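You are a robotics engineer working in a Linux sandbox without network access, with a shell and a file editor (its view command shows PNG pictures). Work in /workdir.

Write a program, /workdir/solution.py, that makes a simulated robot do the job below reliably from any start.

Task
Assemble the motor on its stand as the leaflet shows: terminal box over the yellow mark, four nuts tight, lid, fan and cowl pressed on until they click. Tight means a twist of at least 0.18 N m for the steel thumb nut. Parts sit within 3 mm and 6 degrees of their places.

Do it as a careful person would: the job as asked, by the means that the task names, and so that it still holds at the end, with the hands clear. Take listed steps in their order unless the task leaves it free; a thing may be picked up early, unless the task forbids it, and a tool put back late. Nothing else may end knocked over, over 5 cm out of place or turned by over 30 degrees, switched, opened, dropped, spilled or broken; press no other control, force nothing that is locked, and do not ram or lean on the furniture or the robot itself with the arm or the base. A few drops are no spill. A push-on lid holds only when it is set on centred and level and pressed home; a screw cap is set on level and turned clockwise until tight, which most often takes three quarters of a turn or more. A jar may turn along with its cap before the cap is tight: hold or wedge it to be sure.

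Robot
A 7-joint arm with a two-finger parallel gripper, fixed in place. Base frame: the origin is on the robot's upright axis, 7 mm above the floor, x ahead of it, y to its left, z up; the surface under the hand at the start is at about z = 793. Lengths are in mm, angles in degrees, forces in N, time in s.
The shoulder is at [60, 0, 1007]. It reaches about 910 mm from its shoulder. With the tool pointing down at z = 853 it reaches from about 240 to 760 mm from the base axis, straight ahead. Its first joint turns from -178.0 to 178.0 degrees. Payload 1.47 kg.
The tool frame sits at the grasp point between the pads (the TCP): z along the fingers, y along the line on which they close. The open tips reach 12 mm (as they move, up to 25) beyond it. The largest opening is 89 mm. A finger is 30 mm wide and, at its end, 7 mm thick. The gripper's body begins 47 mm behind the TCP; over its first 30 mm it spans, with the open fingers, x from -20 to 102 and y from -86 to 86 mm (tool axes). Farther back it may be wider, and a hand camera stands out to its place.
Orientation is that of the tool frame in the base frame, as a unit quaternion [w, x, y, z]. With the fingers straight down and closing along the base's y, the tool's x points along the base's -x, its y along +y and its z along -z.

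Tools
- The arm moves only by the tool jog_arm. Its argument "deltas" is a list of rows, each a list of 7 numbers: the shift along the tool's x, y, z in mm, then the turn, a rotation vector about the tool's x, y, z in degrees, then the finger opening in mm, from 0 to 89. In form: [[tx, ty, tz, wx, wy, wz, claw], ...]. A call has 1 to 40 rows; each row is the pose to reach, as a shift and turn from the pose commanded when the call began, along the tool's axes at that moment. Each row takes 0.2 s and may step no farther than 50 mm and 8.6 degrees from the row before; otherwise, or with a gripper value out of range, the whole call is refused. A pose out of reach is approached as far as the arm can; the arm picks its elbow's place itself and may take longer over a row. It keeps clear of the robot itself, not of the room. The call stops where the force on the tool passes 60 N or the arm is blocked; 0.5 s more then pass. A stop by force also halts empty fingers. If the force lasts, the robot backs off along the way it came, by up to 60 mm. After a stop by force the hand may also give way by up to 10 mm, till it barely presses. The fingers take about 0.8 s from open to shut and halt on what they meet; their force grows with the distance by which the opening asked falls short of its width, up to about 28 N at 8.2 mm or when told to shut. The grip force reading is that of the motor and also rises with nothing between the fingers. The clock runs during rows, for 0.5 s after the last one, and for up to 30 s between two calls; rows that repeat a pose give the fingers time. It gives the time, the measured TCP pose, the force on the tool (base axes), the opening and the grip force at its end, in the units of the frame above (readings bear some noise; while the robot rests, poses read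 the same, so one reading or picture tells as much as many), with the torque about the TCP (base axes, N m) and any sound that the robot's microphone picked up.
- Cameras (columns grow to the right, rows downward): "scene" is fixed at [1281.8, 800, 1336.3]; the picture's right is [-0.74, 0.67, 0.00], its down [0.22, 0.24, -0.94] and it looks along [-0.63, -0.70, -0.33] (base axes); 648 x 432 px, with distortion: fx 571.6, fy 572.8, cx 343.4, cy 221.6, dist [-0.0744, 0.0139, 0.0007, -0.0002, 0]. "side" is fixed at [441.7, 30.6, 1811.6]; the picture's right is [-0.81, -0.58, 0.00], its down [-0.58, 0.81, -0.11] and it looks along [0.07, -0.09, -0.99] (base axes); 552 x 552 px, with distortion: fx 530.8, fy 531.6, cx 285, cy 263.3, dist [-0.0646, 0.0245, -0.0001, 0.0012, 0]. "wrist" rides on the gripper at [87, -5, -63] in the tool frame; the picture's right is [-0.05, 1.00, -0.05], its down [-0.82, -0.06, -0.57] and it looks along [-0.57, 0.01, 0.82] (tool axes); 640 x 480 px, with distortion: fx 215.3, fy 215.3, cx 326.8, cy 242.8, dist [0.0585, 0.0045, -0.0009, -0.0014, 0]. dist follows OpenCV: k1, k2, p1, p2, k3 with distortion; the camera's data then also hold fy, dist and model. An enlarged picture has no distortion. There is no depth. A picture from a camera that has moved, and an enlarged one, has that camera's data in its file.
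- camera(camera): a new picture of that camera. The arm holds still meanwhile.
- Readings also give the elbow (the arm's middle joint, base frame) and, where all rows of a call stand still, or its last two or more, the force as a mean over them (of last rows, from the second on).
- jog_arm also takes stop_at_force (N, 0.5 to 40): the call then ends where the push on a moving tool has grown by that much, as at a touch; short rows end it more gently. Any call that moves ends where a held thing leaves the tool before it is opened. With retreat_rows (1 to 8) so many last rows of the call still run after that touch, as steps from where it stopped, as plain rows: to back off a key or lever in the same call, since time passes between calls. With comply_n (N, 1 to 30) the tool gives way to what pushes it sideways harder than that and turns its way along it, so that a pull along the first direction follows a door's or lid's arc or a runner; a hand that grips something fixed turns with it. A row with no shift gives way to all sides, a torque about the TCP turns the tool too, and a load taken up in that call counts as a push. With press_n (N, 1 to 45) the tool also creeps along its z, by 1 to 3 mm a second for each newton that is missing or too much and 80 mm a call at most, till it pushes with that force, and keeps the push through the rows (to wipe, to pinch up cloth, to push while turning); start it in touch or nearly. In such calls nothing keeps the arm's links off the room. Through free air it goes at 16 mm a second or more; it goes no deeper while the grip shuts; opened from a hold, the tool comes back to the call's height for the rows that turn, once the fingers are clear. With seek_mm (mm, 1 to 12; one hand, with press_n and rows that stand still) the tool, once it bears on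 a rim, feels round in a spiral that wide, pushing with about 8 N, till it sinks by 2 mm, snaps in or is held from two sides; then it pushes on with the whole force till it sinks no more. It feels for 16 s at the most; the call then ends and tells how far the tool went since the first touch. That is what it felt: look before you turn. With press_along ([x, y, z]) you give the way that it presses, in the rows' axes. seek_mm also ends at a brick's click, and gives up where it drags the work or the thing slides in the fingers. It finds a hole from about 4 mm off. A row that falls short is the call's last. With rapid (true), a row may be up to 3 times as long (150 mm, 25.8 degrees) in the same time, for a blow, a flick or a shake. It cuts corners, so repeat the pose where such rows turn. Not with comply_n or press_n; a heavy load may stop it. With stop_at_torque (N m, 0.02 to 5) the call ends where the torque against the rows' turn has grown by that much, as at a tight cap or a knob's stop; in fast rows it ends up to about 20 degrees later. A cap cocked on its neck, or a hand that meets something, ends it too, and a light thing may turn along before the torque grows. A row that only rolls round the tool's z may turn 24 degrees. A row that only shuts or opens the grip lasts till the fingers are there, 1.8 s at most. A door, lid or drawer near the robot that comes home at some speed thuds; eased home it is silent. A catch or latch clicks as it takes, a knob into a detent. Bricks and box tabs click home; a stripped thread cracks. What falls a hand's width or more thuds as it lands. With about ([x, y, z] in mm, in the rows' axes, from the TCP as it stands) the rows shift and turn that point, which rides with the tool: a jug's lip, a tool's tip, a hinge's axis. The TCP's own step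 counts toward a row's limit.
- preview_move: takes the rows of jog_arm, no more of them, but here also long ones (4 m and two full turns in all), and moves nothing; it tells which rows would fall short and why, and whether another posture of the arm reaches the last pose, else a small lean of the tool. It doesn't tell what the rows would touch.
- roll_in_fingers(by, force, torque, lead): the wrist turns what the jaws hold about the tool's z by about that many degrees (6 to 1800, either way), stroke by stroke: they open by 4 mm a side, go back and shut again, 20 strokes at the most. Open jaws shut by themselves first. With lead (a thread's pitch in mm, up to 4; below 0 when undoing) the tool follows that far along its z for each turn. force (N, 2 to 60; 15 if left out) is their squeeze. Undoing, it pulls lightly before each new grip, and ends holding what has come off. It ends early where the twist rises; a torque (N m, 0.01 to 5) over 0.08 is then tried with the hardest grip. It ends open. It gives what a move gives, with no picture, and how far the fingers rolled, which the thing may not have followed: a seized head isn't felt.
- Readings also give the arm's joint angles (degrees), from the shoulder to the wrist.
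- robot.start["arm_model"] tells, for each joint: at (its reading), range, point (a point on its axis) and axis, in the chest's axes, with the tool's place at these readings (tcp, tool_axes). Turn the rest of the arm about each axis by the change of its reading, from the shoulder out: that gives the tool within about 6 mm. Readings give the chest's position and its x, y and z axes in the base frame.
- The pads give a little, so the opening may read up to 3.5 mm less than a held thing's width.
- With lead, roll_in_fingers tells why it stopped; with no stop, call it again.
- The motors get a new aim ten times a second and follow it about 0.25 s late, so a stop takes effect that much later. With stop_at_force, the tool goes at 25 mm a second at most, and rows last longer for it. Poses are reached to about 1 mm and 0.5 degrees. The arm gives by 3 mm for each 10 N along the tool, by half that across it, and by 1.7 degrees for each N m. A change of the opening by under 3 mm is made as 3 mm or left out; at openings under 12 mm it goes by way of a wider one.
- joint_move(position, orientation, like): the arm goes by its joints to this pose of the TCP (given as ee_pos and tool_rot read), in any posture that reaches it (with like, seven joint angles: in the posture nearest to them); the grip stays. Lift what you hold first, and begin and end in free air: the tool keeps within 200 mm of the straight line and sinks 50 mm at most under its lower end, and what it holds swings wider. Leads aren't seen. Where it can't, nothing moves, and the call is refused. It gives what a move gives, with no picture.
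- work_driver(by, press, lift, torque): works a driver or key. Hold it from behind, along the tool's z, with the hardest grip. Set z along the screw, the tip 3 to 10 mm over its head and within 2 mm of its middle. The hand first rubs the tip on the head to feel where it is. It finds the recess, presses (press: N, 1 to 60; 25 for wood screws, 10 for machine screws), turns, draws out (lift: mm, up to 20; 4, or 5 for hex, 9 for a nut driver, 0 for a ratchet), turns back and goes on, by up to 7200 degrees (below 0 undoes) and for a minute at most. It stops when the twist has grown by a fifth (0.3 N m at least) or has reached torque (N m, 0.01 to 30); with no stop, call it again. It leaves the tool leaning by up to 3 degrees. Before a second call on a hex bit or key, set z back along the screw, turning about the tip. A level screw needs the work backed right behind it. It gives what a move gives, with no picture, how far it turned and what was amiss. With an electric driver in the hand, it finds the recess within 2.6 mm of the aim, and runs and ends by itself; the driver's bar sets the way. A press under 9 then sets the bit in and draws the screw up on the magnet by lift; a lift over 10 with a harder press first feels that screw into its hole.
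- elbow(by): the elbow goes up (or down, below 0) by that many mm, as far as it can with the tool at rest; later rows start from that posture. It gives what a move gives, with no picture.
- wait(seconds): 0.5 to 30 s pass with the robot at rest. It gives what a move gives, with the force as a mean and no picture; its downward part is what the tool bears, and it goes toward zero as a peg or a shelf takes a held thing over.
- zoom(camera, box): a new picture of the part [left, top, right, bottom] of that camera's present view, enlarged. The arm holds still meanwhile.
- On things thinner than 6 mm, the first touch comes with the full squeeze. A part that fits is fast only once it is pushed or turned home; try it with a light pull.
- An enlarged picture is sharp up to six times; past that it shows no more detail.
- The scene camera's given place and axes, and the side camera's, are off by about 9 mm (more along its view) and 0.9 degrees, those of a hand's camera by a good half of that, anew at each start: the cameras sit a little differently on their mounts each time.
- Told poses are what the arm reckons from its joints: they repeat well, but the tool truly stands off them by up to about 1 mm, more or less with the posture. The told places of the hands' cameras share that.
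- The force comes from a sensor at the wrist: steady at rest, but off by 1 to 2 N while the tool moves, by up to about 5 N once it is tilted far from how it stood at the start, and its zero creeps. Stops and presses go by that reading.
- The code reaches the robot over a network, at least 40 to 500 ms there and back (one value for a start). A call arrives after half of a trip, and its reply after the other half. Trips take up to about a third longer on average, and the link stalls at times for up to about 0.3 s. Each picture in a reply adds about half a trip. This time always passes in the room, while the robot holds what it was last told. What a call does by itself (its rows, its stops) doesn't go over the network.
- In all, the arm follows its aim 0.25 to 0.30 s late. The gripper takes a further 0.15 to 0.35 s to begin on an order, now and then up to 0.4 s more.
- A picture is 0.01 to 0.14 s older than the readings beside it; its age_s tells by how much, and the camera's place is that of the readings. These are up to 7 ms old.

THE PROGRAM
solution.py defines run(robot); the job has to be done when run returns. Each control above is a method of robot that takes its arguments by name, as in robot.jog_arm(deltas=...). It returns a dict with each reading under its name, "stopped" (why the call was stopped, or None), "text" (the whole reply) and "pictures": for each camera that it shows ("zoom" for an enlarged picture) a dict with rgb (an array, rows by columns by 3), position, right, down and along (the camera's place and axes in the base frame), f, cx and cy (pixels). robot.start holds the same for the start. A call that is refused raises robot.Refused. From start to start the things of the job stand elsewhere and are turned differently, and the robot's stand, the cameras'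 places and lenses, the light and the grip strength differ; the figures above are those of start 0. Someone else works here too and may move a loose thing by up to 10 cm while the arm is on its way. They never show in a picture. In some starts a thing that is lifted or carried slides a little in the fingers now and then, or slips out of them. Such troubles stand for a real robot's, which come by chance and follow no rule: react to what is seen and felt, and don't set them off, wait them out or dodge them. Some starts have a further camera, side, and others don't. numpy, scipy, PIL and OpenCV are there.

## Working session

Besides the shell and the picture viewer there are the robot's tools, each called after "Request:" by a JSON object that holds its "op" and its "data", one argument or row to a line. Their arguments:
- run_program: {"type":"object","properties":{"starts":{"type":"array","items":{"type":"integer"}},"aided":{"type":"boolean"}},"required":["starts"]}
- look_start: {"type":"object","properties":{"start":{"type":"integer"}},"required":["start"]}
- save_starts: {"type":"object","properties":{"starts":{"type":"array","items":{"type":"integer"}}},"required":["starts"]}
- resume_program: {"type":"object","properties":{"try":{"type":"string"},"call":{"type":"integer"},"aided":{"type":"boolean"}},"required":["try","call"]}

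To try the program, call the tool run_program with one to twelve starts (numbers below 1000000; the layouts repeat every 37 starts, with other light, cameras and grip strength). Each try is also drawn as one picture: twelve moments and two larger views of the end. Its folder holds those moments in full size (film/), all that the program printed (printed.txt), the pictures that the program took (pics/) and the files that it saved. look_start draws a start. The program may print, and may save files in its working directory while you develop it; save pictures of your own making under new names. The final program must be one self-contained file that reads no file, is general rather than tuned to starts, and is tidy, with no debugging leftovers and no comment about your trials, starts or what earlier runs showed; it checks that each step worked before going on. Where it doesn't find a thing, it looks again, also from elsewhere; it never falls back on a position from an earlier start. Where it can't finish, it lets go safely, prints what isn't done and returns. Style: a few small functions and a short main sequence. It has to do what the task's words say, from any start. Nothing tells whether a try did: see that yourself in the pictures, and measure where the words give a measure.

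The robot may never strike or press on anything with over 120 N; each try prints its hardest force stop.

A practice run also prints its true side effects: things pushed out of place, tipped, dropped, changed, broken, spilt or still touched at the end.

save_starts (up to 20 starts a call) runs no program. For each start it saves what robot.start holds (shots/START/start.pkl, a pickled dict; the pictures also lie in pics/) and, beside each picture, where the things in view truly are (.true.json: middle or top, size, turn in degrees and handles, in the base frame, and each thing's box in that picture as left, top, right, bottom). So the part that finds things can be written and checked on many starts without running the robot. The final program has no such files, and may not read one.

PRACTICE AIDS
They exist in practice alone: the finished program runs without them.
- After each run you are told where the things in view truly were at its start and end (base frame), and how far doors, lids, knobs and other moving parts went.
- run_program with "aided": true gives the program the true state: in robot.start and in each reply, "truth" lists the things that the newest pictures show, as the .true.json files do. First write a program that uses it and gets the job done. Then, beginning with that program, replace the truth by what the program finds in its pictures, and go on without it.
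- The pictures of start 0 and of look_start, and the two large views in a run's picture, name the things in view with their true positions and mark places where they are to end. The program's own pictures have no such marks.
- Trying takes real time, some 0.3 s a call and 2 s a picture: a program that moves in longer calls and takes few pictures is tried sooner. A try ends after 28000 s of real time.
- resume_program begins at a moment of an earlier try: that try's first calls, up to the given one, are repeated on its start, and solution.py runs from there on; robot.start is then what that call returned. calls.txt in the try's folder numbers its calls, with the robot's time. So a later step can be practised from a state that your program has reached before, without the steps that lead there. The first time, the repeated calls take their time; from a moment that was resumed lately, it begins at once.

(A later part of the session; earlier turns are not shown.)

```bash
cd /workdir && ls && wc -l src/*.py && cat src/10_geometry.py src/20_shapes.py
```

```text
__pycache__
dev
pics
runs
shots
solution.py
src
src_v0
src_v1
start0
tmp
tools
   83 src/10_geometry.py
  236 src/20_shapes.py
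  201 src/30_vision.py
   39 src/35_search.py
   99 src/38_bench.py
  173 src/40_arm.py
   27 src/45_eye.py
  128 src/50_plan.py
   27 src/55_seats.py
  268 src/60_handler.py
  257 src/70_job.py
 1538 total
"""Assembles the motor on its stand, in the order of the leaflet.

Things are found by matching their edges in the wrist camera's pictures. Poses are 4 x 4 matrices in
the base frame; lengths are in mm, angles in degrees, forces in N.
"""
from contextlib import suppress
from dataclasses import dataclass, replace
from functools import lru_cache
from itertools import chain, product

import cv2
import numpy as np
from scipy.spatial.transform import Rotation


class Trouble(Exception):
    """A step did not go as it should."""


# ---------------------------------------------------------------- poses

UP = np.array([0.0, 0.0, 1.0])


def motion(six):
    """The pose for a shift followed by a rotation vector, or a stack of them."""
    six = np.array(six, float)
    pose = np.zeros(six.shape[:-1] + (4, 4))
    pose[..., :3, :3] = Rotation.from_rotvec(six[..., 3:], degrees=True).as_matrix()
    pose[..., :3, 3], pose[..., 3, 3] = six[..., :3], 1
    return pose


def six_of(pose):
    return np.r_[pose[:3, 3], Rotation.from_matrix(pose[:3, :3]).as_rotvec(degrees=True)]


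def shift(x=0.0, y=0.0, z=0.0):
    return motion([x, y, z, 0, 0, 0])


def turn(x=0.0, y=0.0, z=0.0):
    return motion([0, 0, 0, x, y, z])


def inverse(pose):
    return np.linalg.inv(pose)


def carry(pose, points):
    return np.asarray(points, float) @ pose[:3, :3].T + pose[:3, 3]


def about(point, change):
    """The change, made about a point instead of the origin."""
    return shift(*point) @ change @ shift(*-np.asarray(point, float))


def norm(vectors):
    return np.sqrt(np.sum(np.square(vectors), axis=-1))


def unit(vectors):
    return vectors / (norm(vectors)[..., None] + 1e-9)


def wrap(angle, period=360.0):
    return (angle + period / 2) % period - period / 2


def heading(vector):
    return np.degrees(np.arctan2(vector[1], vector[0]))


def angle_between(a, b):
    return np.degrees(np.arctan2(norm(np.cross(a, b)), np.dot(a, b)))


def grid(centre, radius, step):
    """Points of a level disc."""
    ticks = np.arange(-(radius // step), radius // step + 1) * step
    points = np.stack(np.meshgrid(ticks, ticks, [0.0]), -1).reshape(-1, 3)
    return centre + points[norm(points) <= radius]
# ---------------------------------------------------------------- shapes

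# An edge is a row: point, tangent, the side it is seen from, rod radius, colour channel, polarity.
# Its tone tells what the inner (left) side has more of; polarity 0 takes either way, channel 3 any colour.
ANY, LIGHT, DARK, GLOSSY = (0, 0), (0, 1), (0, -1), (3, 0)
RED, NOT_RED, BLUE, NOT_BLUE, YELLOW = (1, 1), (1, -1), (2, 1), (2, -1), (2, -1)
CHANNELS = np.array([[1 / 3, 1 / 3, 1 / 3], [0.5, -0.5, 0], [-0.25, -0.25, 0.5]], np.float32)
STUDS = [(36.8 * a, 36.8 * b) for a, b in ((1, 1), (-1, -1), (-1, 1), (1, -1))]


def ring(radius, z, tone, at=(0, 0), side=0, count=32):
    """A level circle; side 1 is seen on its near half only, side -1 on its far half."""
    angles = (np.arange(count) + 0.3) * 2 * np.pi / count
    return [[at[0] + radius * c, at[1] + radius * s, z, -s, c, 0, side * c, side * s, 0, 0, *tone]
            for c, s in zip(np.cos(angles), np.sin(angles))]


def stroke(start, end, tone, side=0, count=6, rod=0.0):
    start, end = np.array(start, float), np.array(end, float)
    along = unit(end - start)
    return [[*(start + (end - start) * (k + 0.5) / count), *along, *(side * np.cross(along, UP)), rod, *tone]
            for k in range(count)]


def outline(corners, z, tone, side=0, count=6):
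    """A level polygon, anticlockwise."""
    return [edge for a, b in zip(corners, [*corners[1:], corners[0]])
            for edge in stroke([*a, z], [*b, z], tone, side, count)]


def oblong(half_x, half_y, z, tone, at=(0, 0), side=0, count=6):
    corners = [(at[0] + a * half_x, at[1] + b * half_y) for a, b in ((-1, -1), (1, -1), (1, 1), (-1, 1))]
    return outline(corners, z, tone, side, count)


def flanks(radius, low, high, tone, at=(0, 0), count=6):
    """The two outlines of an upright cylinder."""
    ends = [*at, low], [*at, high]
    return stroke(*ends, tone, 0, count, radius) + stroke(*ends[::-1], tone, 0, count, radius)


def drum_from_below(radius, low, high, tone):
    return (ring(radius, low, (tone[0], -tone[1]), side=-1) + ring(radius, high, (tone[0], -tone[1]), side=1)
            + flanks(radius, low, high, tone, count=3))


def block_from_below(half_x, half_y, high):
    return oblong(half_x, half_y, 0, ANY, side=-1) + oblong(half_x, half_y, high, ANY, side=1) + [
        edge for x, y in product((-half_x, half_x), (-half_y, half_y)) for edge in stroke([x, y, 0], [x, y, high], ANY)]


def turned(edges, rotation):
    edges = np.array(edges, float)
    edges[:, :9] = carry(rotation, edges[:, :9].reshape(-1, 3)).reshape(-1, 9)
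    return edges.tolist()


# A solid is an upright prism: middle x and y, half sizes, corner radius, lower and upper z.
def block(half_x, half_y, low, high, at=(0, 0)):
    return [*at, half_x, half_y, 0, low, high]


def drum(radius, low, high, at=(0, 0)):
    return [*at, 0, 0, radius, low, high]


def distance_to(solids, points):
    """The signed distance of each point from the nearest of the solids."""
    nearest = np.full(points.shape[:-1], np.inf)
    for x, y, half_x, half_y, radius, low, high in solids:
        dx, dy = np.abs(points[..., 0] - x) - half_x, np.abs(points[..., 1] - y) - half_y
        across = np.hypot(np.maximum(dx, 0), np.maximum(dy, 0)) + np.minimum(np.maximum(dx, dy), 0) - radius
        along = np.maximum(low - points[..., 2], points[..., 2] - high)
        outside = np.hypot(np.maximum(across, 0), np.maximum(along, 0))
        nearest = np.minimum(nearest, outside + np.minimum(np.maximum(across, along), 0))
    return nearest


def skin_of(solids, step=4.0):
    """Points on the tops and sides of the solids."""
    def ticks(low, high):
        return np.linspace(low, high, int(np.ceil((high - low) / step)) + 1)

    points = []
    for x, y, half_x, half_y, radius, low, high in solids:
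        if radius:
            rim = [(radius * np.cos(a), radius * np.sin(a)) for a in ticks(0, 3 * np.pi * radius) / radius / 1.5]
            top = grid(np.zeros(3), radius, step)[:, :2]
        else:
            top = list(product(ticks(-half_x, half_x), ticks(-half_y, half_y)))
            rim = [(a, b) for a, b in top if abs(a) == half_x or abs(b) == half_y]
        points += [(x + a, y + b, high) for a, b in top]
        points += [(x + a, y + b, z) for a, b in rim for z in ticks(low, high)]
    return np.array(points, float)


class Shape:
    """A kind of thing, upright on its origin. It looks the same after a turn by period (0: any turn).

    It is found by its bold edges, which pictures commonly show with that clarity, and once it has tumbled also by
    those under it. The fine ones only serve to place it more exactly.
    """

    def __init__(self, name, period, clarity, solids, bold=(), fine=(), under=(), hollows=(), grain=4.0):
        self.name, self.period, self.clarity, self.solids, self.hollows = name, period, clarity, solids, hollows
        self.bold, self.tumbled, self.fine = (np.random.default_rng(0).permutation(np.float32(edges).reshape(-1, 12))
                                              for edges in (bold, [*bold, *under], fine))
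        skin = skin_of(solids, grain)
        self.skin = skin[distance_to(hollows, skin) > 0]
        self.middle = UP * self.skin[:, 2].max() / 2
        self.radius = norm(self.skin - self.middle).max()

    def resting(self, tilt):
        """The pose in which it touches level ground with that tilt, its middle over the origin."""
        pose = tilt @ shift(*-self.middle)
        return shift(z=-carry(pose, self.skin)[:, 2].min()) @ pose


STAND = Shape(
    "stand", 360, 0.6,
    [block(66, 70, 0, 14), block(46, 46, 14, 47), drum(29.5, 47, 51)] + [drum(3, 47, 144, at) for at in STUDS],
    oblong(35.1, 8.1, 14, YELLOW, (0, -58.95), count=10) + oblong(46.1, 46.1, 46.55, BLUE, side=-1, count=12)
    + ring(29.5, 50.8, NOT_BLUE) + ring(25.8, 53, BLUE) + ring(19.1, 56, NOT_BLUE) + ring(6.8, 51.1, DARK, count=16)
    + sum((flanks(2.97, 60, 124, ANY, at, 5) + ring(2.03, 144.1, ANY, at, count=8) for at in STUDS), []))
HOLDER = Shape(
    "rotor holder", 90, 0.62, [block(25, 25, 0, 5), drum(13, 5, 43.3)],
    ring(13, 43.3, ANY) + ring(5.5, 43.1, DARK, count=24) + flanks(13, 8, 40, ANY)
    + oblong(25, 25, 4.5, ANY, side=-1) + oblong(25, 25, 0.5, ANY, side=1),
    hollows=[drum(5.5, 5, 99)])
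LEAFLET = Shape(
    "leaflet", 360, 0.75, [block(210, 155, -9, 0, (0, 155))],
    oblong(32, 34, 0, DARK, (121, 51), count=8) + ring(8, 0, DARK, (-131.5, 90), count=10)
    + ring(8.5, 0, DARK, (-161.5, 68), count=8) + stroke([-73, 31, 0], [-33, 17, 0], DARK)
    + stroke([-33, 17, 0], [-8.5, 41, 0], DARK) + stroke([-32, 92, 0], [-48, 92, 0], DARK, count=3)
    + stroke([-189, 202, 0], [-153, 191.5, 0], DARK) + stroke([-153, 191.5, 0], [-133.5, 213, 0], DARK),
    grain=9.0)
BEARING = Shape(
    "ball bearing", 0, 0.75, [drum(15, 0, 9)],
    ring(12.22, 9, RED, count=40) + ring(8.02, 9, NOT_RED) + ring(6.06, 9, ANY, count=12),
    under=ring(12.22, 0, NOT_RED) + ring(8.02, 0, RED) + ring(15, 0, ANY) + ring(15, 9, ANY))
STATOR = Shape(
    "stator", 360, 0.7,
    [drum(35.4, 0, 76.4), drum(33, 76, 80), block(20, 16, 40, 46, (0, -53)), block(17, 13, 46, 53.5, (0, -53))],
    ring(29.9, 79.8, ANY, count=40) + ring(33, 79.8, ANY, side=-1) + flanks(35.3, 5, 75, ANY)
    + oblong(19.7, 15.7, 45.7, DARK, (0, -53), -1, 10) + oblong(20, 16, 40.8, DARK, (0, -53), 1, 10),
    under=ring(33, 79.8, ANY, side=1) + ring(34, 0, ANY) + ring(29.9, 0, ANY) + flanks(35.3, 5, 75, ANY),
    hollows=[drum(29.9, 62, 99), drum(20, -9, 99)])
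BOARD = Shape(
    "terminal board", 180, 0.65, [block(14, 10, 0, 17)] + [drum(1.5, 17, 21.6, (x, 0)) for x in (-8.5, 0, 8.5)],
    oblong(14.05, 10.05, 17, ANY, count=8) + oblong(14, 10, 0, ANY, side=1, count=4)
    + sum((ring(3.05, 18.6, YELLOW, (x, 0), count=14) for x in (-8.5, 0, 8.5)), []),
    under=block_from_below(14, 10, 17))
LID = Shape(
    "terminal box lid", 360, 0.7, [block(20.2, 16.2, 0, 24.5)],
    outline([(-8.05, -7.05), (8.05, -7.05), (0, 7.1)], 26.2, YELLOW, count=10)
    + oblong(20, 16, 25.4, DARK, side=-1, count=10) + oblong(20.25, 16.25, 0, DARK, side=1, count=8),
    under=block_from_below(20.2, 16.2, 25.4))
ROTOR = Shape(
    "rotor", 0, 0.52, [drum(4.8, 0, 138.5), drum(7, 38, 95), drum(16.5, 44, 88), drum(18.5, 49, 83)],
    flanks(18.55, 49, 83, DARK, count=10) + flanks(4.8, 3, 37, ANY, count=8) + flanks(4.8, 97, 135, ANY, count=8)
    + ring(18.5, 49, DARK, side=1) + ring(18.5, 83, LIGHT, side=1) + ring(16.3, 88, ANY, count=24)
    + ring(4, 138.4, ANY, count=10),
    fine=ring(4, 0.1, ANY, count=20) + ring(4, 138.4, ANY, count=20))
SHIELD = Shape(
    "end shield", 90, 0.52,
    [drum(33, 0, 17.2), drum(31, 17, 18.8)] + [drum(9, 6.5, 12.7, (k * x, k * y)) for x, y in STUDS for k in (0.75, 1)],
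    ring(5.95, 18.75, NOT_BLUE, side=1, count=16) + ring(33, 17.15, BLUE, side=-1, count=40)
    + sum((ring(3.73, 12.7, ANY, at, count=10) + ring(8.95, 12.7, BLUE, at, -1, 14)
           + ring(8.95, 6.55, BLUE, at, 1, 14) for at in STUDS), []),
    under=drum_from_below(33, 0, 17.2, BLUE)
    + sum((ring(3.73, 6.5, ANY, at, count=10) + ring(8.95, 6.55, NOT_BLUE, at, -1, 14)
           + ring(8.95, 12.7, NOT_BLUE, at, 1, 14) for at in STUDS), []))
NUT = Shape(
    "thumb nut", 0, 0.65, [drum(7, 0, 5), drum(11.7, 5, 15.3)],
    ring(3.3, 16, DARK) + ring(11.2, 15.8, ANY) + ring(11.7, 5.3, ANY, side=1, count=20),
    under=drum_from_below(11.7, 5.3, 15.3, ANY) + ring(7, 0, ANY) + ring(3.3, 0, LIGHT))
FAN = Shape(
    "cooling fan", 45, 0.55,
    [drum(29, 0, 2), drum(9, 2, 23.4), block(28.5, 0.8, 2, 10.3), block(0.8, 28.5, 2, 10.3)],
    ring(9.03, 23, ANY, side=-1) + ring(8.3, 24, ANY, side=1) + ring(29.05, 1.9, ANY)
    + flanks(9.05, 12, 22, ANY, count=3)
    + sum((turned(stroke([11, y, 10.35], [28, y, 10.35], ANY, count=3), turn(z=angle))
           for angle in range(0, 360, 45) for y in (-0.82, 0.82)), []),
    under=ring(29.05, 0, ANY) + ring(5, 0, ANY, count=16))
COWL = Shape(
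    "fan cowl", 0, 0.62, [drum(35.4, 0, 38)],
    ring(35.47, 37.9, GLOSSY, side=-1, count=48) + ring(35.4, 0, BLUE, side=1) + flanks(35.45, 3, 36, BLUE)
    + ring(28.97, 39.4, GLOSSY, side=1) + ring(23.6, 39.4, GLOSSY, side=-1) + ring(20.45, 39.4, GLOSSY, side=1)
    + ring(15.07, 39.4, GLOSSY, side=-1, count=20),
    under=drum_from_below(35.4, 0, 38, BLUE))


# How far a thing may be from where it is thought to be: along and about x, y and z.
ON_TABLE, ANYHOW, FIRM = (4, 4, 0.2, 0, 0, 6), (5, 5, 5, 6, 6, 6), (1, 1, 0, 0, 0, 0.3)


@dataclass(eq=False)
class Thing:
    shape: Shape
    pose: np.ndarray
    play: tuple = ON_TABLE
    score: float = 0.0

    @property
    def middle(self):
        return carry(self.pose, self.shape.middle)

    @property
    def edges(self):
        return self.shape.bold if self.pose[2, 2] > 0.8 else self.shape.tumbled

    @property
    def skin(self):
        return carry(self.pose, self.shape.skin)

    def distance_to(self, points):
        local = carry(inverse(self.pose), points)
        return np.maximum(distance_to(self.shape.solids, local), -distance_to(self.shape.hollows, local))


def tip_reach(opening):
    """How far the finger tips stand beyond the TCP: they swing on 55 mm links."""
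    return np.sqrt(55 ** 2 - (opening / 2 - 9) ** 2) - 30


@lru_cache
def hand(opening):
    """The fingers, their links, the body, the camera and the wrist, in the tool frame."""
    tip, inner = tip_reach(opening), opening / 2
    finger = [(15.5, 7, 14, 0), (15.5, 14, 41, 14), (15.5, 18, 52, 40), (13, 25, 58, 50), (13, 32, 72, 57),
              (7, 53 - 0.11 * opening, 110, 66)]
    fingers = [block(half_x, thick / 2, tip - back, tip - front, (0, side * (inner + thick / 2)))
               for half_x, thick, back, front in finger for side in (-1, 1)]
    body = [block(23, 51, -80, -47), block(38, 51, -150, -80), block(27, 16, -128, -68, (-28, 0)),
            block(42, 20, -130, -50, (70, 0)), drum(48, -295, -150)]
    return Shape("hand", 360, 1, fingers + body, grain=25.0)
```

```bash
cd /workdir && cat src/30_vision.py src/35_search.py
```

```text
# ---------------------------------------------------------------- pictures

def camera_pose(picture):
    axes = np.column_stack([picture["right"], picture["down"], picture["along"]])
    return motion([*picture["position"], *Rotation.from_matrix(axes).as_rotvec(degrees=True)])


class View:
    """An undistorted picture, with its camera and the hand that carries it."""

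    def __init__(self, picture, correction, carrier):
        self.told = camera_pose(picture)
        self.pose = self.told @ correction
        self.focal, self.centre = picture["f"], complex(picture["cx"], picture["cy"])
        self.tones = np.log(picture["rgb"].astype(np.float32) + 20) @ CHANNELS.T
        self.carrier = carrier
        self.picture = picture  #DBG

    def project(self, points):
        """Pixels as complex numbers: column + i row."""
        seen = carry(inverse(self.pose), points)
        return (seen[..., 0] + 1j * seen[..., 1]) / np.maximum(seen[..., 2], 1) * self.focal + self.centre

    def shows(self, pixels, margin=2):
        rows, columns = self.tones.shape[:2]
        return ((pixels.real >= margin) & (pixels.real < columns - 1 - margin)
                & (pixels.imag >= margin) & (pixels.imag < rows - 1 - margin))

    def scale_at(self, point):
        """Pixels to the mm."""
        return self.focal / max(carry(inverse(self.pose), point)[2], 30)

    def slopes(self, blur):
        """The gradient of each channel as a complex number, levelling off at 1 on a clear edge."""
        smooth = cv2.GaussianBlur(self.tones, (0, 0), blur)
        slope = with_strongest(cv2.Sobel(smooth, -1, 1, 0) + 1j * cv2.Sobel(smooth, -1, 0, 1)) * np.float32(blur / 8)
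        return slope / (np.abs(slope) + np.float32(0.02))

    def redness_at(self, point):
        return sample(self.tones, self.project([[point]]))[0, 0, 1] - np.median(self.tones[::8, ::8, 1])

    def hides(self, points, screens):
        return hidden_from(self.pose[:3, 3], points, [self.carrier, *screens])


def with_strongest(channels):
    strongest = np.take_along_axis(channels, np.abs(channels).argmax(axis=-1)[..., None], axis=-1)
    return np.concatenate([channels, strongest], axis=-1)


def hidden_from(lens, points, screens):
    """Which points lie behind one of the screening things."""
    steps = np.r_[0.8, 1.6, np.arange(2.5, 40, 1.5), np.arange(40, 500, 3.0)]
    lengths = np.maximum(norm(lens - points) - 50, 1)
    steps = np.minimum(steps[steps < lengths.max()], lengths[:, None])
    rays = points[:, None] + unit(lens - points)[:, None] * steps[..., None]
    hidden = np.zeros(rays.shape[:2], bool)
    for thing in screens:
        near = norm(rays - thing.middle) < thing.shape.radius
        if near.any():
            hidden[near] |= thing.distance_to(rays[near]) < -0.35
    return hidden.any(axis=1)


def sample(image, pixels):
    return cv2.remap(image, pixels.real.astype(np.float32), pixels.imag.astype(np.float32), cv2.INTER_LINEAR,
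                     borderMode=cv2.BORDER_REPLICATE)


def trace(view, poses, edges):
    """Pixels, inward normals and visibility of the edges, for poses in the camera's frame."""
    axes = np.swapaxes(poses[..., :3, :3], -1, -2)
    points = edges[:, 0:3] @ axes + poses[..., None, :3, 3]
    tangents, sides, rods = edges[:, 3:6] @ axes, edges[:, 6:9] @ axes, edges[:, 9:10]
    if rods.any():
        toward = np.sum(points * tangents, -1, keepdims=True) * tangents - points
        lean = np.minimum(rods / (norm(toward)[..., None] + 1e-6), 1)
        toward = unit(toward)
        points = points + rods * (lean * toward + np.sqrt(1 - lean ** 2) * np.cross(tangents, toward))
    flat = (points[..., 0] + 1j * points[..., 1]) / np.maximum(points[..., 2], 1)
    along = tangents[..., 0] + 1j * tangents[..., 1] - flat * tangents[..., 2]
    pixels = flat * view.focal + view.centre
    return pixels, -1j * along / (np.abs(along) + 1e-9), np.sum(sides * points, -1) <= 0, points


def sights_of(thing, edges, views, screens):
    """Pairs of a view and those of the thing's edges that it shows."""
    sights = []
    for view in views:
        pixels, _, facing, points = trace(view, inverse(view.pose) @ thing.pose, edges)
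        shown = facing & view.shows(pixels)
        if shown.any():
            shown[shown] = ~view.hides(carry(view.pose, points[shown]), [thing, *screens])
        sights += [(view, edges[shown])] * int(shown.sum() >= 8)
    return sights


def nearest_edges(view, pixels, normals, edges, span):
    """The best edge of the picture within span pixels along each normal, and how clear it is (0 to 1)."""
    offsets = np.linspace(-1, 1, 25)
    gap = max(0.8, span / 10)
    smooth = cv2.GaussianBlur(view.tones, (0, 0), gap)
    line = pixels[:, None] + normals[:, None] * offsets * span
    rows = np.arange(len(edges))
    rise = sum(way * sample(smooth, line + normals[:, None] * (way * gap + aside))
               for way, aside in product((1, -1), (-2j, 0, 2j)))
    rise = with_strongest(rise)[rows, :, edges[:, 10].astype(int)] / 3
    rise = np.where(edges[:, 11:12] == 0, np.abs(rise), np.maximum(rise * edges[:, 11:12], 0))
    before, here, after = rise[:, :-2], rise[:, 1:-1], rise[:, 2:]
    clear = np.where((here >= before) & (here > after), here ** 2 / (here ** 2 + 0.02 ** 2), 0)
    best = (clear * here ** 0.3 * (1 - 0.6 * offsets[1:-1] ** 2)).argmax(axis=1)
    before, here, after = before[rows, best], here[rows, best], after[rows, best]
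    between = np.clip((after - before) / (2 * (2 * here - before - after) + 1e-9), -0.5, 0.5)
    return line[rows, best + 1] + normals * between * span / 12, clear[rows, best]


def adjust(sights, relative, values, spread, spans):
    """Changes the values until relative(values, view), a pose in the camera, puts the edges on those of the views.

    spread tells how far each value is likely to be from 0, and spans how far to look for edges in each round.
    """
    values, spread, free = np.array(values, float), np.array(spread, float), np.flatnonzero(spread)
    for span in spans if sights else ():
        misses, slopes, weights = [], [], []
        for view, edges in sights:
            pixels, normals, _, points = trace(view, relative(values, view), edges)
            scale = view.focal / max(np.median(points[:, 2]), 30)
            found, clear = nearest_edges(view, pixels, normals, edges, max(span * scale, 2))
            nudged = [trace(view, relative(values + 0.01 * np.eye(len(values))[k], view), edges)[0] for k in free]
            slopes.append(((np.array(nudged) - pixels) / normals).real.T / 0.01 / scale)
            misses.append(((found - pixels) / normals).real / scale)
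            weights.append(clear)
        miss, slope, clear = np.concatenate(misses), np.concatenate(slopes), np.concatenate(weights)
        step, slack = np.zeros(len(free)), max(span / 4, 0.4 / scale)
        for widen in (3, 2, 1, 1, 1):
            weight = clear / (1 + ((miss - slope @ step) / (slack * widen)) ** 2) ** 2 / (2 * slack) ** 2
            step = np.linalg.solve(slope.T @ (slope * weight[:, None]) + np.diag(spread[free] ** -2),
                                   slope.T @ (weight * miss) - values[free] / spread[free] ** 2)
        values[free] += step
    return values


def likeness(view, slopes, poses, edges):
    """For each pose in the camera's frame, how well the edges agree with the picture's slopes (up to 1)."""
    scores = []
    for batch in np.array_split(poses.astype(np.float32), len(poses) * len(edges) // 20000 + 1):
        pixels, normals, facing, _ = trace(view, batch, edges)
        shown = view.shows(pixels) & facing
        pixels = (pixels + np.complex64(0.5 + 0.5j)) * shown
        slope = slopes[pixels.imag.astype(int), pixels.real.astype(int), edges[:, 10].astype(int)] * normals.conj()
        across = np.where(edges[:, 11] == 0, np.abs(slope.real), slope.real * edges[:, 11])
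        scores.append(np.sum((across - 0.7 * np.abs(slope.imag)) * shown, axis=1) / np.maximum(facing.sum(axis=1), 1))
    return np.concatenate(scores)


def agreement(sights, poses, middle, blur):
    """For each pose, the sum of the likeness of all edges in sight, in pictures blurred by so many mm."""
    return sum((len(edges) * likeness(view, view.slopes(max(1.2, blur * view.scale_at(middle))),
                                      inverse(view.pose) @ poses, edges) for view, edges in sights), np.zeros(len(poses)))


def evidence(thing, edges, views, screens):
    """How clearly the views show these edges of the thing; a mere glimpse counts for less."""
    sights = sights_of(thing, edges, views, screens)
    count = max(sum(len(shown) for _, shown in sights), 0.3 * min(len(edges), len(thing.shape.bold)))
    return float(agreement(sights, thing.pose[None], thing.middle, 0.4)[0] / count / thing.shape.clarity)


def fit(thing, views, screens=(), axes=np.eye(3)):
    """The thing where the views show it, within its play along and about the axes."""
    pivot = shift(*thing.middle)
    pivot[:3, :3] = axes
    rest, play, dice = inverse(pivot) @ thing.pose, np.array(thing.play, float), np.random.default_rng(0)
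    sights, best = sights_of(thing, thing.edges, views, screens), np.zeros((1, 6))
    for share in (1.0, 0.35, 0.15, 0.07):
        tries = best[dice.integers(len(best), size=700)] + share * dice.normal(size=(700, 6)) * (play > 0.5)
        scores = agreement(sights, pivot @ motion(tries * play) @ rest, thing.middle, 0.4 + 0.25 * share * play[:3].max())
        best = tries[np.argsort(0.5 * norm(tries) ** 2 - scores)[:12]]
    found = replace(thing, pose=pivot @ motion(best[0] * play) @ rest)
    sights = sights_of(found, np.r_[thing.edges, thing.shape.fine], views, screens)
    six = adjust(sights, lambda values, view: inverse(view.pose) @ pivot @ motion(values) @ rest,
                 best[0] * play, play, (2, 1.5, 1.5, 1, 0.7, 0.7))
    found = replace(thing, pose=pivot @ motion(six) @ rest)
    found.score = evidence(found, thing.edges, views, screens)
    DBG.fit(found, views, screens)  #DBG
    return found


def calibrate(stand, views):
    """The stand and the correction to the camera's told pose that fit all views together."""
    correction = np.eye(4)
    for spans in ((14, 14, 10, 10, 7), (7, 5, 4, 3, 2), (2, 1.5, 1, 0.7, 0.7)):
        values = adjust(sights_of(stand, STAND.bold, views, []),
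                        lambda guess, view: inverse(view.pose @ motion(guess[6:])) @ stand.pose @ motion(guess[:6]),
                        np.zeros(12), [20, 20, 20, 0, 0, 10, 5, 5, 5, 0.7, 0.7, 0.7], spans)
        stand, correction = Thing(STAND, stand.pose @ motion(values[:6]), FIRM), correction @ motion(values[6:])
        for view in views:
            view.pose = view.told @ correction
    stand.score = evidence(stand, STAND.bold, views, [])
    DBG.fit(stand, views, [])  #DBG
    return stand, correction
def candidates(shape, rest, view, level, count, screens=()):
    """The likeliest places in a view for a shape that rests in this way on a surface at that level."""
    step, camera = np.clip(shape.radius / 9, 3.0, 9.0), inverse(view.pose)
    swing = min(20.0, 80 * step / shape.radius)
    centre = view.pose[:3, 3] + view.pose[:3, 2] * (level - view.pose[2, 3]) / view.pose[2, 2]
    blur = max(1.0, 0.55 * step * view.scale_at(centre))
    places = grid(centre, 400, step)
    places = places[view.shows(view.project(places + carry(rest, shape.middle)))]
    slopes, poses, scores, models = view.slopes(blur), [], [], []
    for yaw in np.arange(0, (shape.period or 1) if abs(rest[2, 2]) > 0.99 else 360, swing):
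        model = Thing(shape, shift(*centre) @ turn(z=yaw) @ rest)
        edges = model.edges
        if len(edges) > len(shape.bold):
            points = carry(view.pose, trace(view, camera @ model.pose, edges)[3])
            edges = edges[~hidden_from(view.pose[:3, 3], points, [model])]
        tries = np.tile(camera @ turn(z=yaw) @ rest, (len(places), 1, 1))
        tries[:, :3, 3] += places @ camera[:3, :3].T
        tries = tries[np.argsort(-likeness(view, slopes, tries, edges[:28]))[:len(tries) // 50 + 10]]
        poses.extend(view.pose @ tries)
        scores.extend(likeness(view, slopes, tries, edges))
        models += [edges] * len(tries)
    poses, left = np.reshape(poses, (-1, 4, 4)), np.argsort(scores)[::-1]
    middles = poses[:, :3, :3] @ shape.middle + poses[:, :3, 3]
    nudges = motion(np.array(list(product(np.linspace(-0.8, 0.8, 5), repeat=3))) @ np.diag([step] * 5 + [swing])[[0, 1, 5]])
    slopes, found = view.slopes(max(0.8, blur / 2.5)), []
    while len(left) and len(found) < 3 * count:
        pose, middle = poses[left[0]], middles[left[0]]
        alike = norm(middles[left] - middle) < 2.5 * step
        if not view.hides(middle[None], screens)[0] and (shape is not NUT or view.redness_at(middle + 7) < 0.15):
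            tries = about(middle, nudges) @ pose
            scores = likeness(view, slopes, camera @ tries, models[left[0]])
            found.append(Thing(shape, tries[scores.argmax()], score=scores.max() / shape.clarity))
            alike &= norm(poses[left, :3, :2] - pose[:3, :2]).max(axis=1) < 0.4
        left = left[~alike]
    return best_first(found)[:count]


def best_first(things):
    return sorted(things, key=lambda thing: -thing.score)
```

```bash
cd /workdir && cat src/38_bench.py src/40_arm.py
```

```text
# ---------------------------------------------------------------- what is on the bench

KIT = {LEAFLET: 1, STATOR: 1, SHIELD: 1, COWL: 1, BEARING: 2, LID: 1, BOARD: 1, FAN: 1, HOLDER: 1, ROTOR: 1, NUT: 4}
LYING = shift(z=18.5) @ turn(y=90) @ shift(z=-66)
LEANING = [shift(z=5 + 66 * np.cos(np.radians(lean))) @ turn(y=lean) @ shift(z=-66) for lean in range(0, 80, 14)]
RESTS = {LEAFLET: turn(x=60), ROTOR: LYING}
TUMBLES = {NUT: [(47, 0), (90, 0), (180, 0)], BEARING: [(90, 0)], BOARD: [(90, 0), (0, 90), (155, 0)],
           LID: [(90, 0), (0, 90), (180, 0)], FAN: [(147, 0), (180, 0)], COWL: [(90, 0), (180, 0)],
           SHIELD: [(180, 0)], STATOR: [(0, 90), (0, -90), (-90, 0)]}
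HINTED, SEEN, SURE, CLEAR = 0.35, 0.45, 0.62, 0.8


def rests_of(shape):
    """The ways in which a shape may lie, the usual one first."""
    others = LEANING if shape is ROTOR else [shape.resting(turn(*tilt)) for tilt in TUMBLES.get(shape, ())]
    return [RESTS.get(shape, np.eye(4)), *others]


def right_way_round(rotor, views, screens):
    """The rotor or its reverse, whichever has the ends of its shaft where the views show them."""
    reverse = replace(rotor, pose=rotor.pose @ about([0, 0, 66], turn(y=180)))
    DBG.log('ends', [round(evidence(way, ROTOR.fine, views, screens), 2) for way in (rotor, reverse)])  #DBG
    return max(rotor, reverse, key=lambda way: evidence(way, ROTOR.fine, views, screens))


class Bench:
    """The stand with the parts put on it (motor), and the other things round it (loose)."""

    def __init__(self, stand):
        self.level, self.motor, self.loose = stand.pose[2, 3], [stand], []
        self.used = [stand.middle[:2]]

    def others(self, *left_out):
        return [thing for thing in self.motor + self.loose if thing not in left_out]

    def skin(self, *left_out):
        return np.concatenate([thing.skin for thing in self.others(*left_out)])

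    def all_of(self, shape):
        return [thing for thing in self.others() if thing.shape is shape]

    def missing(self, shape):
        return KIT[shape] - len(self.all_of(shape))

    def has_room(self, thing):
        return all(other.distance_to(thing.skin).min() > -4 and norm(other.middle - thing.middle) > 12
                   for other in self.others())

    def hunches(self, shape, rests, views, heights=(0,)):
        """Poses worth a closer look for a missing thing: the best few for each way that it may lie."""
        found = []
        for rest, height in product(rests, heights):
            hunches = best_first(hunch for view in views for hunch in candidates(
                shape, rest, view, self.level + height, KIT[shape] + 2, self.others()))
            count = 2 * self.missing(shape) + len(views) // 3 * self.missing(shape)
            found += [hunch for hunch in hunches if hunch.score > HINTED and self.has_room(hunch)][:count]
        return found

    def find(self, shape, rests, views, heights=(0,)):
        """Adds what the views show of a kind of thing."""
        play = ON_TABLE if len(rests) * len(heights) == 1 else ANYHOW
        hunches = self.hunches(shape, rests, views, heights) if self.missing(shape) else []
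        DBG.found = []  #DBG
        for thing in best_first(fit(replace(hunch, play=play), views, self.others()) for hunch in hunches):
            DBG.found.append(thing)  #DBG
            if self.missing(shape) and thing.score > SURE and self.has_room(thing):
                self.loose.append(thing)

    def update(self, views, wanted):
        """Follows the things on the table that the views show, forgets those that are gone, and seeks the wanted."""
        for thing in list(self.loose):
            shown = sum(len(edges) for _, edges in sights_of(thing, thing.edges, views, self.others(thing)))
            if thing.shape in GRASPS and thing.play == ON_TABLE and shown > 0.35 * len(thing.shape.bold):
                found = fit(thing, views, self.others(thing))
                thing.pose, thing.score = found.pose, found.score
                if thing.score < SEEN:
                    self.loose.remove(thing)
        for shape in KIT:
            self.find(shape, rests_of(shape)[:1], views)
        for shape in wanted:
            self.find(shape, rests_of(shape)[1:], views)
        DBG.log('bench', ' '.join('%s %.2f' % (t.shape.name.split()[-1], t.score) for t in self.loose), 'missing', [s.name for s in KIT if self.missing(s)])  #DBG
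        self.used += [thing.middle[:2] for thing in self.loose if thing.score > 0.45]

    def free_places(self, part):
        """Poses for the part on bare table, between places where things have been seen and within easy reach."""
        hull = cv2.convexHull(np.float32(self.used))
        spots = np.array([spot for spot in grid(self.motor[0].pose[:3, 3], 420, 12)
                          if 300 < norm((spot - SHOULDER)[:2]) < 660 and cv2.pointPolygonTest(hull, spot[:2], True) > 10])
        room = np.min([other.distance_to(spots + 10 * UP) - other.middle[2] / 2 + self.level / 2
                       for other in self.others(part)], axis=0)
        merit = np.minimum(room - part.shape.radius, 30) - 0.02 * norm(spots - part.middle)
        rest, places = rests_of(part.shape)[0], []
        for _ in range(4):
            spot = spots[merit.argmax()]
            places += [shift(*spot) @ turn(z=yaw + bearing_of(spot)) @ rest for yaw in range(0, 360, 30)]
            merit[norm(spots - spot) < 50] = -np.inf
        return [place for place in places
                if all(other.distance_to(carry(place, part.shape.skin)).min() > 6 for other in self.others(part))]
# ---------------------------------------------------------------- the arm

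SHOULDER = np.array([60.0, 0.0, 1007.0])
UPPER_ARM, FOREARM, FOREARM_CRANK, WRIST_OFFSET, HAND_LENGTH = 297.7, 351.2, 0.2263, 76.0, 246.7
FULL_STRETCH, ROLL_LIMIT, WIDE_OPEN = 642.0, 165.0, 89.0
DOWN = turn(x=180)
GIVE = np.array([[0.55, 0, 0.35], [0, 1.1, 0], [0.35, 0, 1.35]]) / 1000  # mm per N and mm of reach: out, across, up


def bearing_of(point):
    return heading(point - SHOULDER)


def stretch_of(tool):
    """The distance from shoulder to wrist that a pose of the tool takes."""
    hub = carry(inverse(tool), SHOULDER) + [0, 0, HAND_LENGTH]
    return np.hypot(hub[2], norm(hub[:2]) - WRIST_OFFSET)


def posture_of(tool):
    """The elbow, the wrist and the last two joints' angles for a pose of the tool, with the elbow up."""
    axis = tool[:3, 2]
    hub = tool[:3, 3] - HAND_LENGTH * axis
    outward = hub - SHOULDER
    offset = unit(outward - (outward @ axis) * axis)
    for _ in range(4):
        wrist = hub - WRIST_OFFSET * offset
        line, span = unit(wrist - SHOULDER), min(norm(wrist - SHOULDER), UPPER_ARM + FOREARM - 1)
        across = unit(np.cross(UP, line))
        run = (span ** 2 + UPPER_ARM ** 2 - FOREARM ** 2) / (2 * span)
        elbow = SHOULDER + run * line + np.sqrt(max(UPPER_ARM ** 2 - run ** 2, 0)) * np.cross(line, across)
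        forearm = unit(wrist - elbow + FOREARM_CRANK * np.cross(across, wrist - elbow))
        bend = forearm - (forearm @ axis) * axis
        offset = unit(0.15 * offset + bend * np.sign(bend @ offset))
    return elbow, wrist, heading([forearm @ axis, forearm @ offset]), -heading(offset @ tool[:3, :3])


def attitude_of(tool, last_joint=None):
    """The tool's lean (two numbers) and roll, seen from the shoulder."""
    local = turn(z=-bearing_of(tool[:3, 3])) @ tool
    lean = unit(np.cross(-UP, local[:3, 2])) * angle_between(-UP, local[:3, 2])
    near = -(posture_of(tool)[3] if last_joint is None else last_joint)
    return np.r_[lean[:2], near + wrap(heading((turn(*-lean) @ local)[:3, 0]) - near)]


def tool_at(point, attitude):
    point = np.asarray(point, float)
    return shift(*point) @ turn(z=bearing_of(point)) @ turn(*attitude[:2]) @ turn(z=attitude[2]) @ DOWN


def within_reach(tool):
    """The pose, leaning outward as far as the arm's length calls for."""
    axis = unit(np.cross(tool[:3, 3] - SHOULDER, UP))
    for _ in range(70):
        if stretch_of(tool) <= FULL_STRETCH:
            break
        tool = about(tool[:3, 3], turn(*axis)) @ tool
    return tool


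def steps_between(start, end, step=45.0, swing=8.0):
    six = six_of(inverse(start) @ end)
    count = int(max(norm(six[:3]) / step, norm(six[3:]) / swing)) + 1
    return [start @ motion(six * (k + 1) / count) for k in range(count)]


class Arm:
    """Moves the tool to poses in the base frame, keeping track of the pose that is commanded (aim)."""

    def __init__(self, robot):
        self.robot = robot
        self.note(robot.start)
        self.aim = self.pose
        self.claw = min(self.opening, WIDE_OPEN)
        self.clicked = False

    def note(self, reply):
        w, x, y, z = reply["tool_rot"]
        self.pose = motion([*reply["ee_pos"], *Rotation.from_quat([x, y, z, w]).as_rotvec(degrees=True)])
        self.force = np.array(reply.get("mean force", reply["contact_force"]))
        self.torque = np.array(reply["ft_torque"])
        self.opening, self.joints, self.text = reply["opening"], reply["joint angles"], reply["text"]
        self.stopped, self.heard = bool(reply["stopped"]), reply.get("heard")

    def rows_for(self, poses):
        return [[*six_of(inverse(self.aim) @ pose), self.claw] for pose in poses]

    def send(self, rows, **options):
        """One call through these rows. Tells whether it came to their end."""
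        self.note(self.robot.jog_arm(deltas=np.array(rows, float).tolist(), **options))
        self.clicked |= any(sound in str(self.heard) for sound in ("snap", "click"))
        if self.stopped or "out of reach" in self.text:
            self.aim = self.pose
            if "left the tool" in self.text:
                raise Trouble("a part slipped out of the fingers")
            return False
        self.aim = self.aim @ motion(rows[-1][:6])
        return True

    def follow(self, poses, step=45.0):
        """Goes through the poses in free air."""
        path = [pose for start, end in zip([self.aim, *poses], poses) for pose in steps_between(start, end, step)]
        path += path[-1:]
        while path:
            rows = self.rows_for(path[:40])
            count = min([k for k, row in enumerate(rows) if norm(row[3:6]) > 160] + [40])
            if not self.send(rows[:count]):
                raise Trouble("the arm did not get through")
            path = path[count:]
        if norm(six_of(inverse(self.aim) @ self.pose)) > 1.7 and norm(self.force) < 2.5: DBG.log('MISS', six_of(inverse(self.aim) @ self.pose))  #DBG
        if norm(self.force) < 2.5:
            self.aim = self.aim @ motion(0.3 * six_of(inverse(self.aim) @ self.pose))

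    def move(self, pose, step=45.0):
        self.follow([pose], step)

    def rise(self, height, step=45.0):
        self.follow([within_reach(shift(z=height * share) @ self.aim) for share in (0.5, 1)], step)

    def route(self, goal):
        """Poses across to the goal at the level of the lower end, with the last joint kept inside its range."""
        level = min(self.aim[2, 3], goal[2, 3])
        first = np.r_[self.aim[:2, 3], level, attitude_of(self.aim, self.joints[6])]
        last = np.r_[goal[:2, 3], level, attitude_of(goal)]
        count = int(max(norm((last - first)[:3]) / 36, norm((last - first)[3:]) / 6.2)) + 2
        return [tool_at(step[:3], step[3:]) for step in np.linspace(first, last, count)]

    def grip(self, opening):
        self.claw = float(np.clip(opening, 0, WIDE_OPEN))
        self.send(self.rows_for([self.aim] * 3))

    def feel(self, goal, force):
        """Moves straight toward a pose until it meets that force. Tells whether it did."""
        start, way = self.aim, six_of(inverse(self.aim) @ goal)
        if self.send(self.rows_for(steps_between(start, goal, max(2.0, norm(way[:3]) / 39))), stop_at_force=force):
            return False
        if not self.stopped:
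            raise Trouble("a pose is out of reach")
        self.aim = start @ motion(way * (carry(inverse(start), self.pose[:3, 3]) @ way[:3]) / norm(way[:3]) ** 2)
        return True

    def press(self, way, limit, done):
        """Presses that way, harder and harder up to the limit, until done(). The arm gives, so it steers by feel."""
        start, zero, peaks = self.pose, self.force, 0
        frame = turn(z=bearing_of(start[:3, 3]))[:3, :3]
        give = frame @ GIVE @ frame.T * norm(start[:3, 3] - SHOULDER)
        for _ in range(22):
            force = min((self.force - zero)[2] + 8, limit)
            upright = about(self.aim[:3, 3], turn(*six_of(start @ inverse(self.pose))[3:]))
            step = give @ (force * way + self.force - zero) - (self.pose - start)[:3, 3] * [0.8, 0.8, 0]
            self.send(self.rows_for([shift(*step) @ upright @ self.aim] * 4))
            peaks += force == limit
            if done() or peaks == 3 or self.stopped:
                break
        DBG.log('pressed', self.force - zero, (self.pose - start)[:3, 3], self.heard)  #DBG
        self.move(shift(*self.pose[:3, 3] - start[:3, 3]) @ start, 6)

    def helix(self, centre, angle, pitch=0.0):
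        """Rows that turn the tool about the upright through a point, following a thread of that pitch."""
        axis, rows = self.aim[2, :3], []
        upright = axis[2] < -0.9997
        axis, pivot = (-UP, np.zeros(3)) if upright else (axis, carry(inverse(self.aim), centre))
        for part in np.linspace(0, angle, int(abs(angle) / (23 if upright else 8.4)) + 2)[1:]:
            moved = pivot - carry(turn(*axis * part), pivot) + axis * pitch * part / 360
            rows.append([*moved, *axis * part, self.claw])
        return rows

    def settle(self, tool):
        """Goes by the joints to a pose in free air, ending with the elbow up."""
        x, y, z, w = map(float, Rotation.from_matrix(tool[:3, :3]).as_quat())
        like = [float(bearing_of(tool[:3, 3])), 0, 0, 110, 0, 70, float(posture_of(tool)[3])]
        self.note(self.robot.joint_move(position=tool[:3, 3].tolist(), orientation=[w, x, y, z], like=like))
        self.aim = self.pose
```

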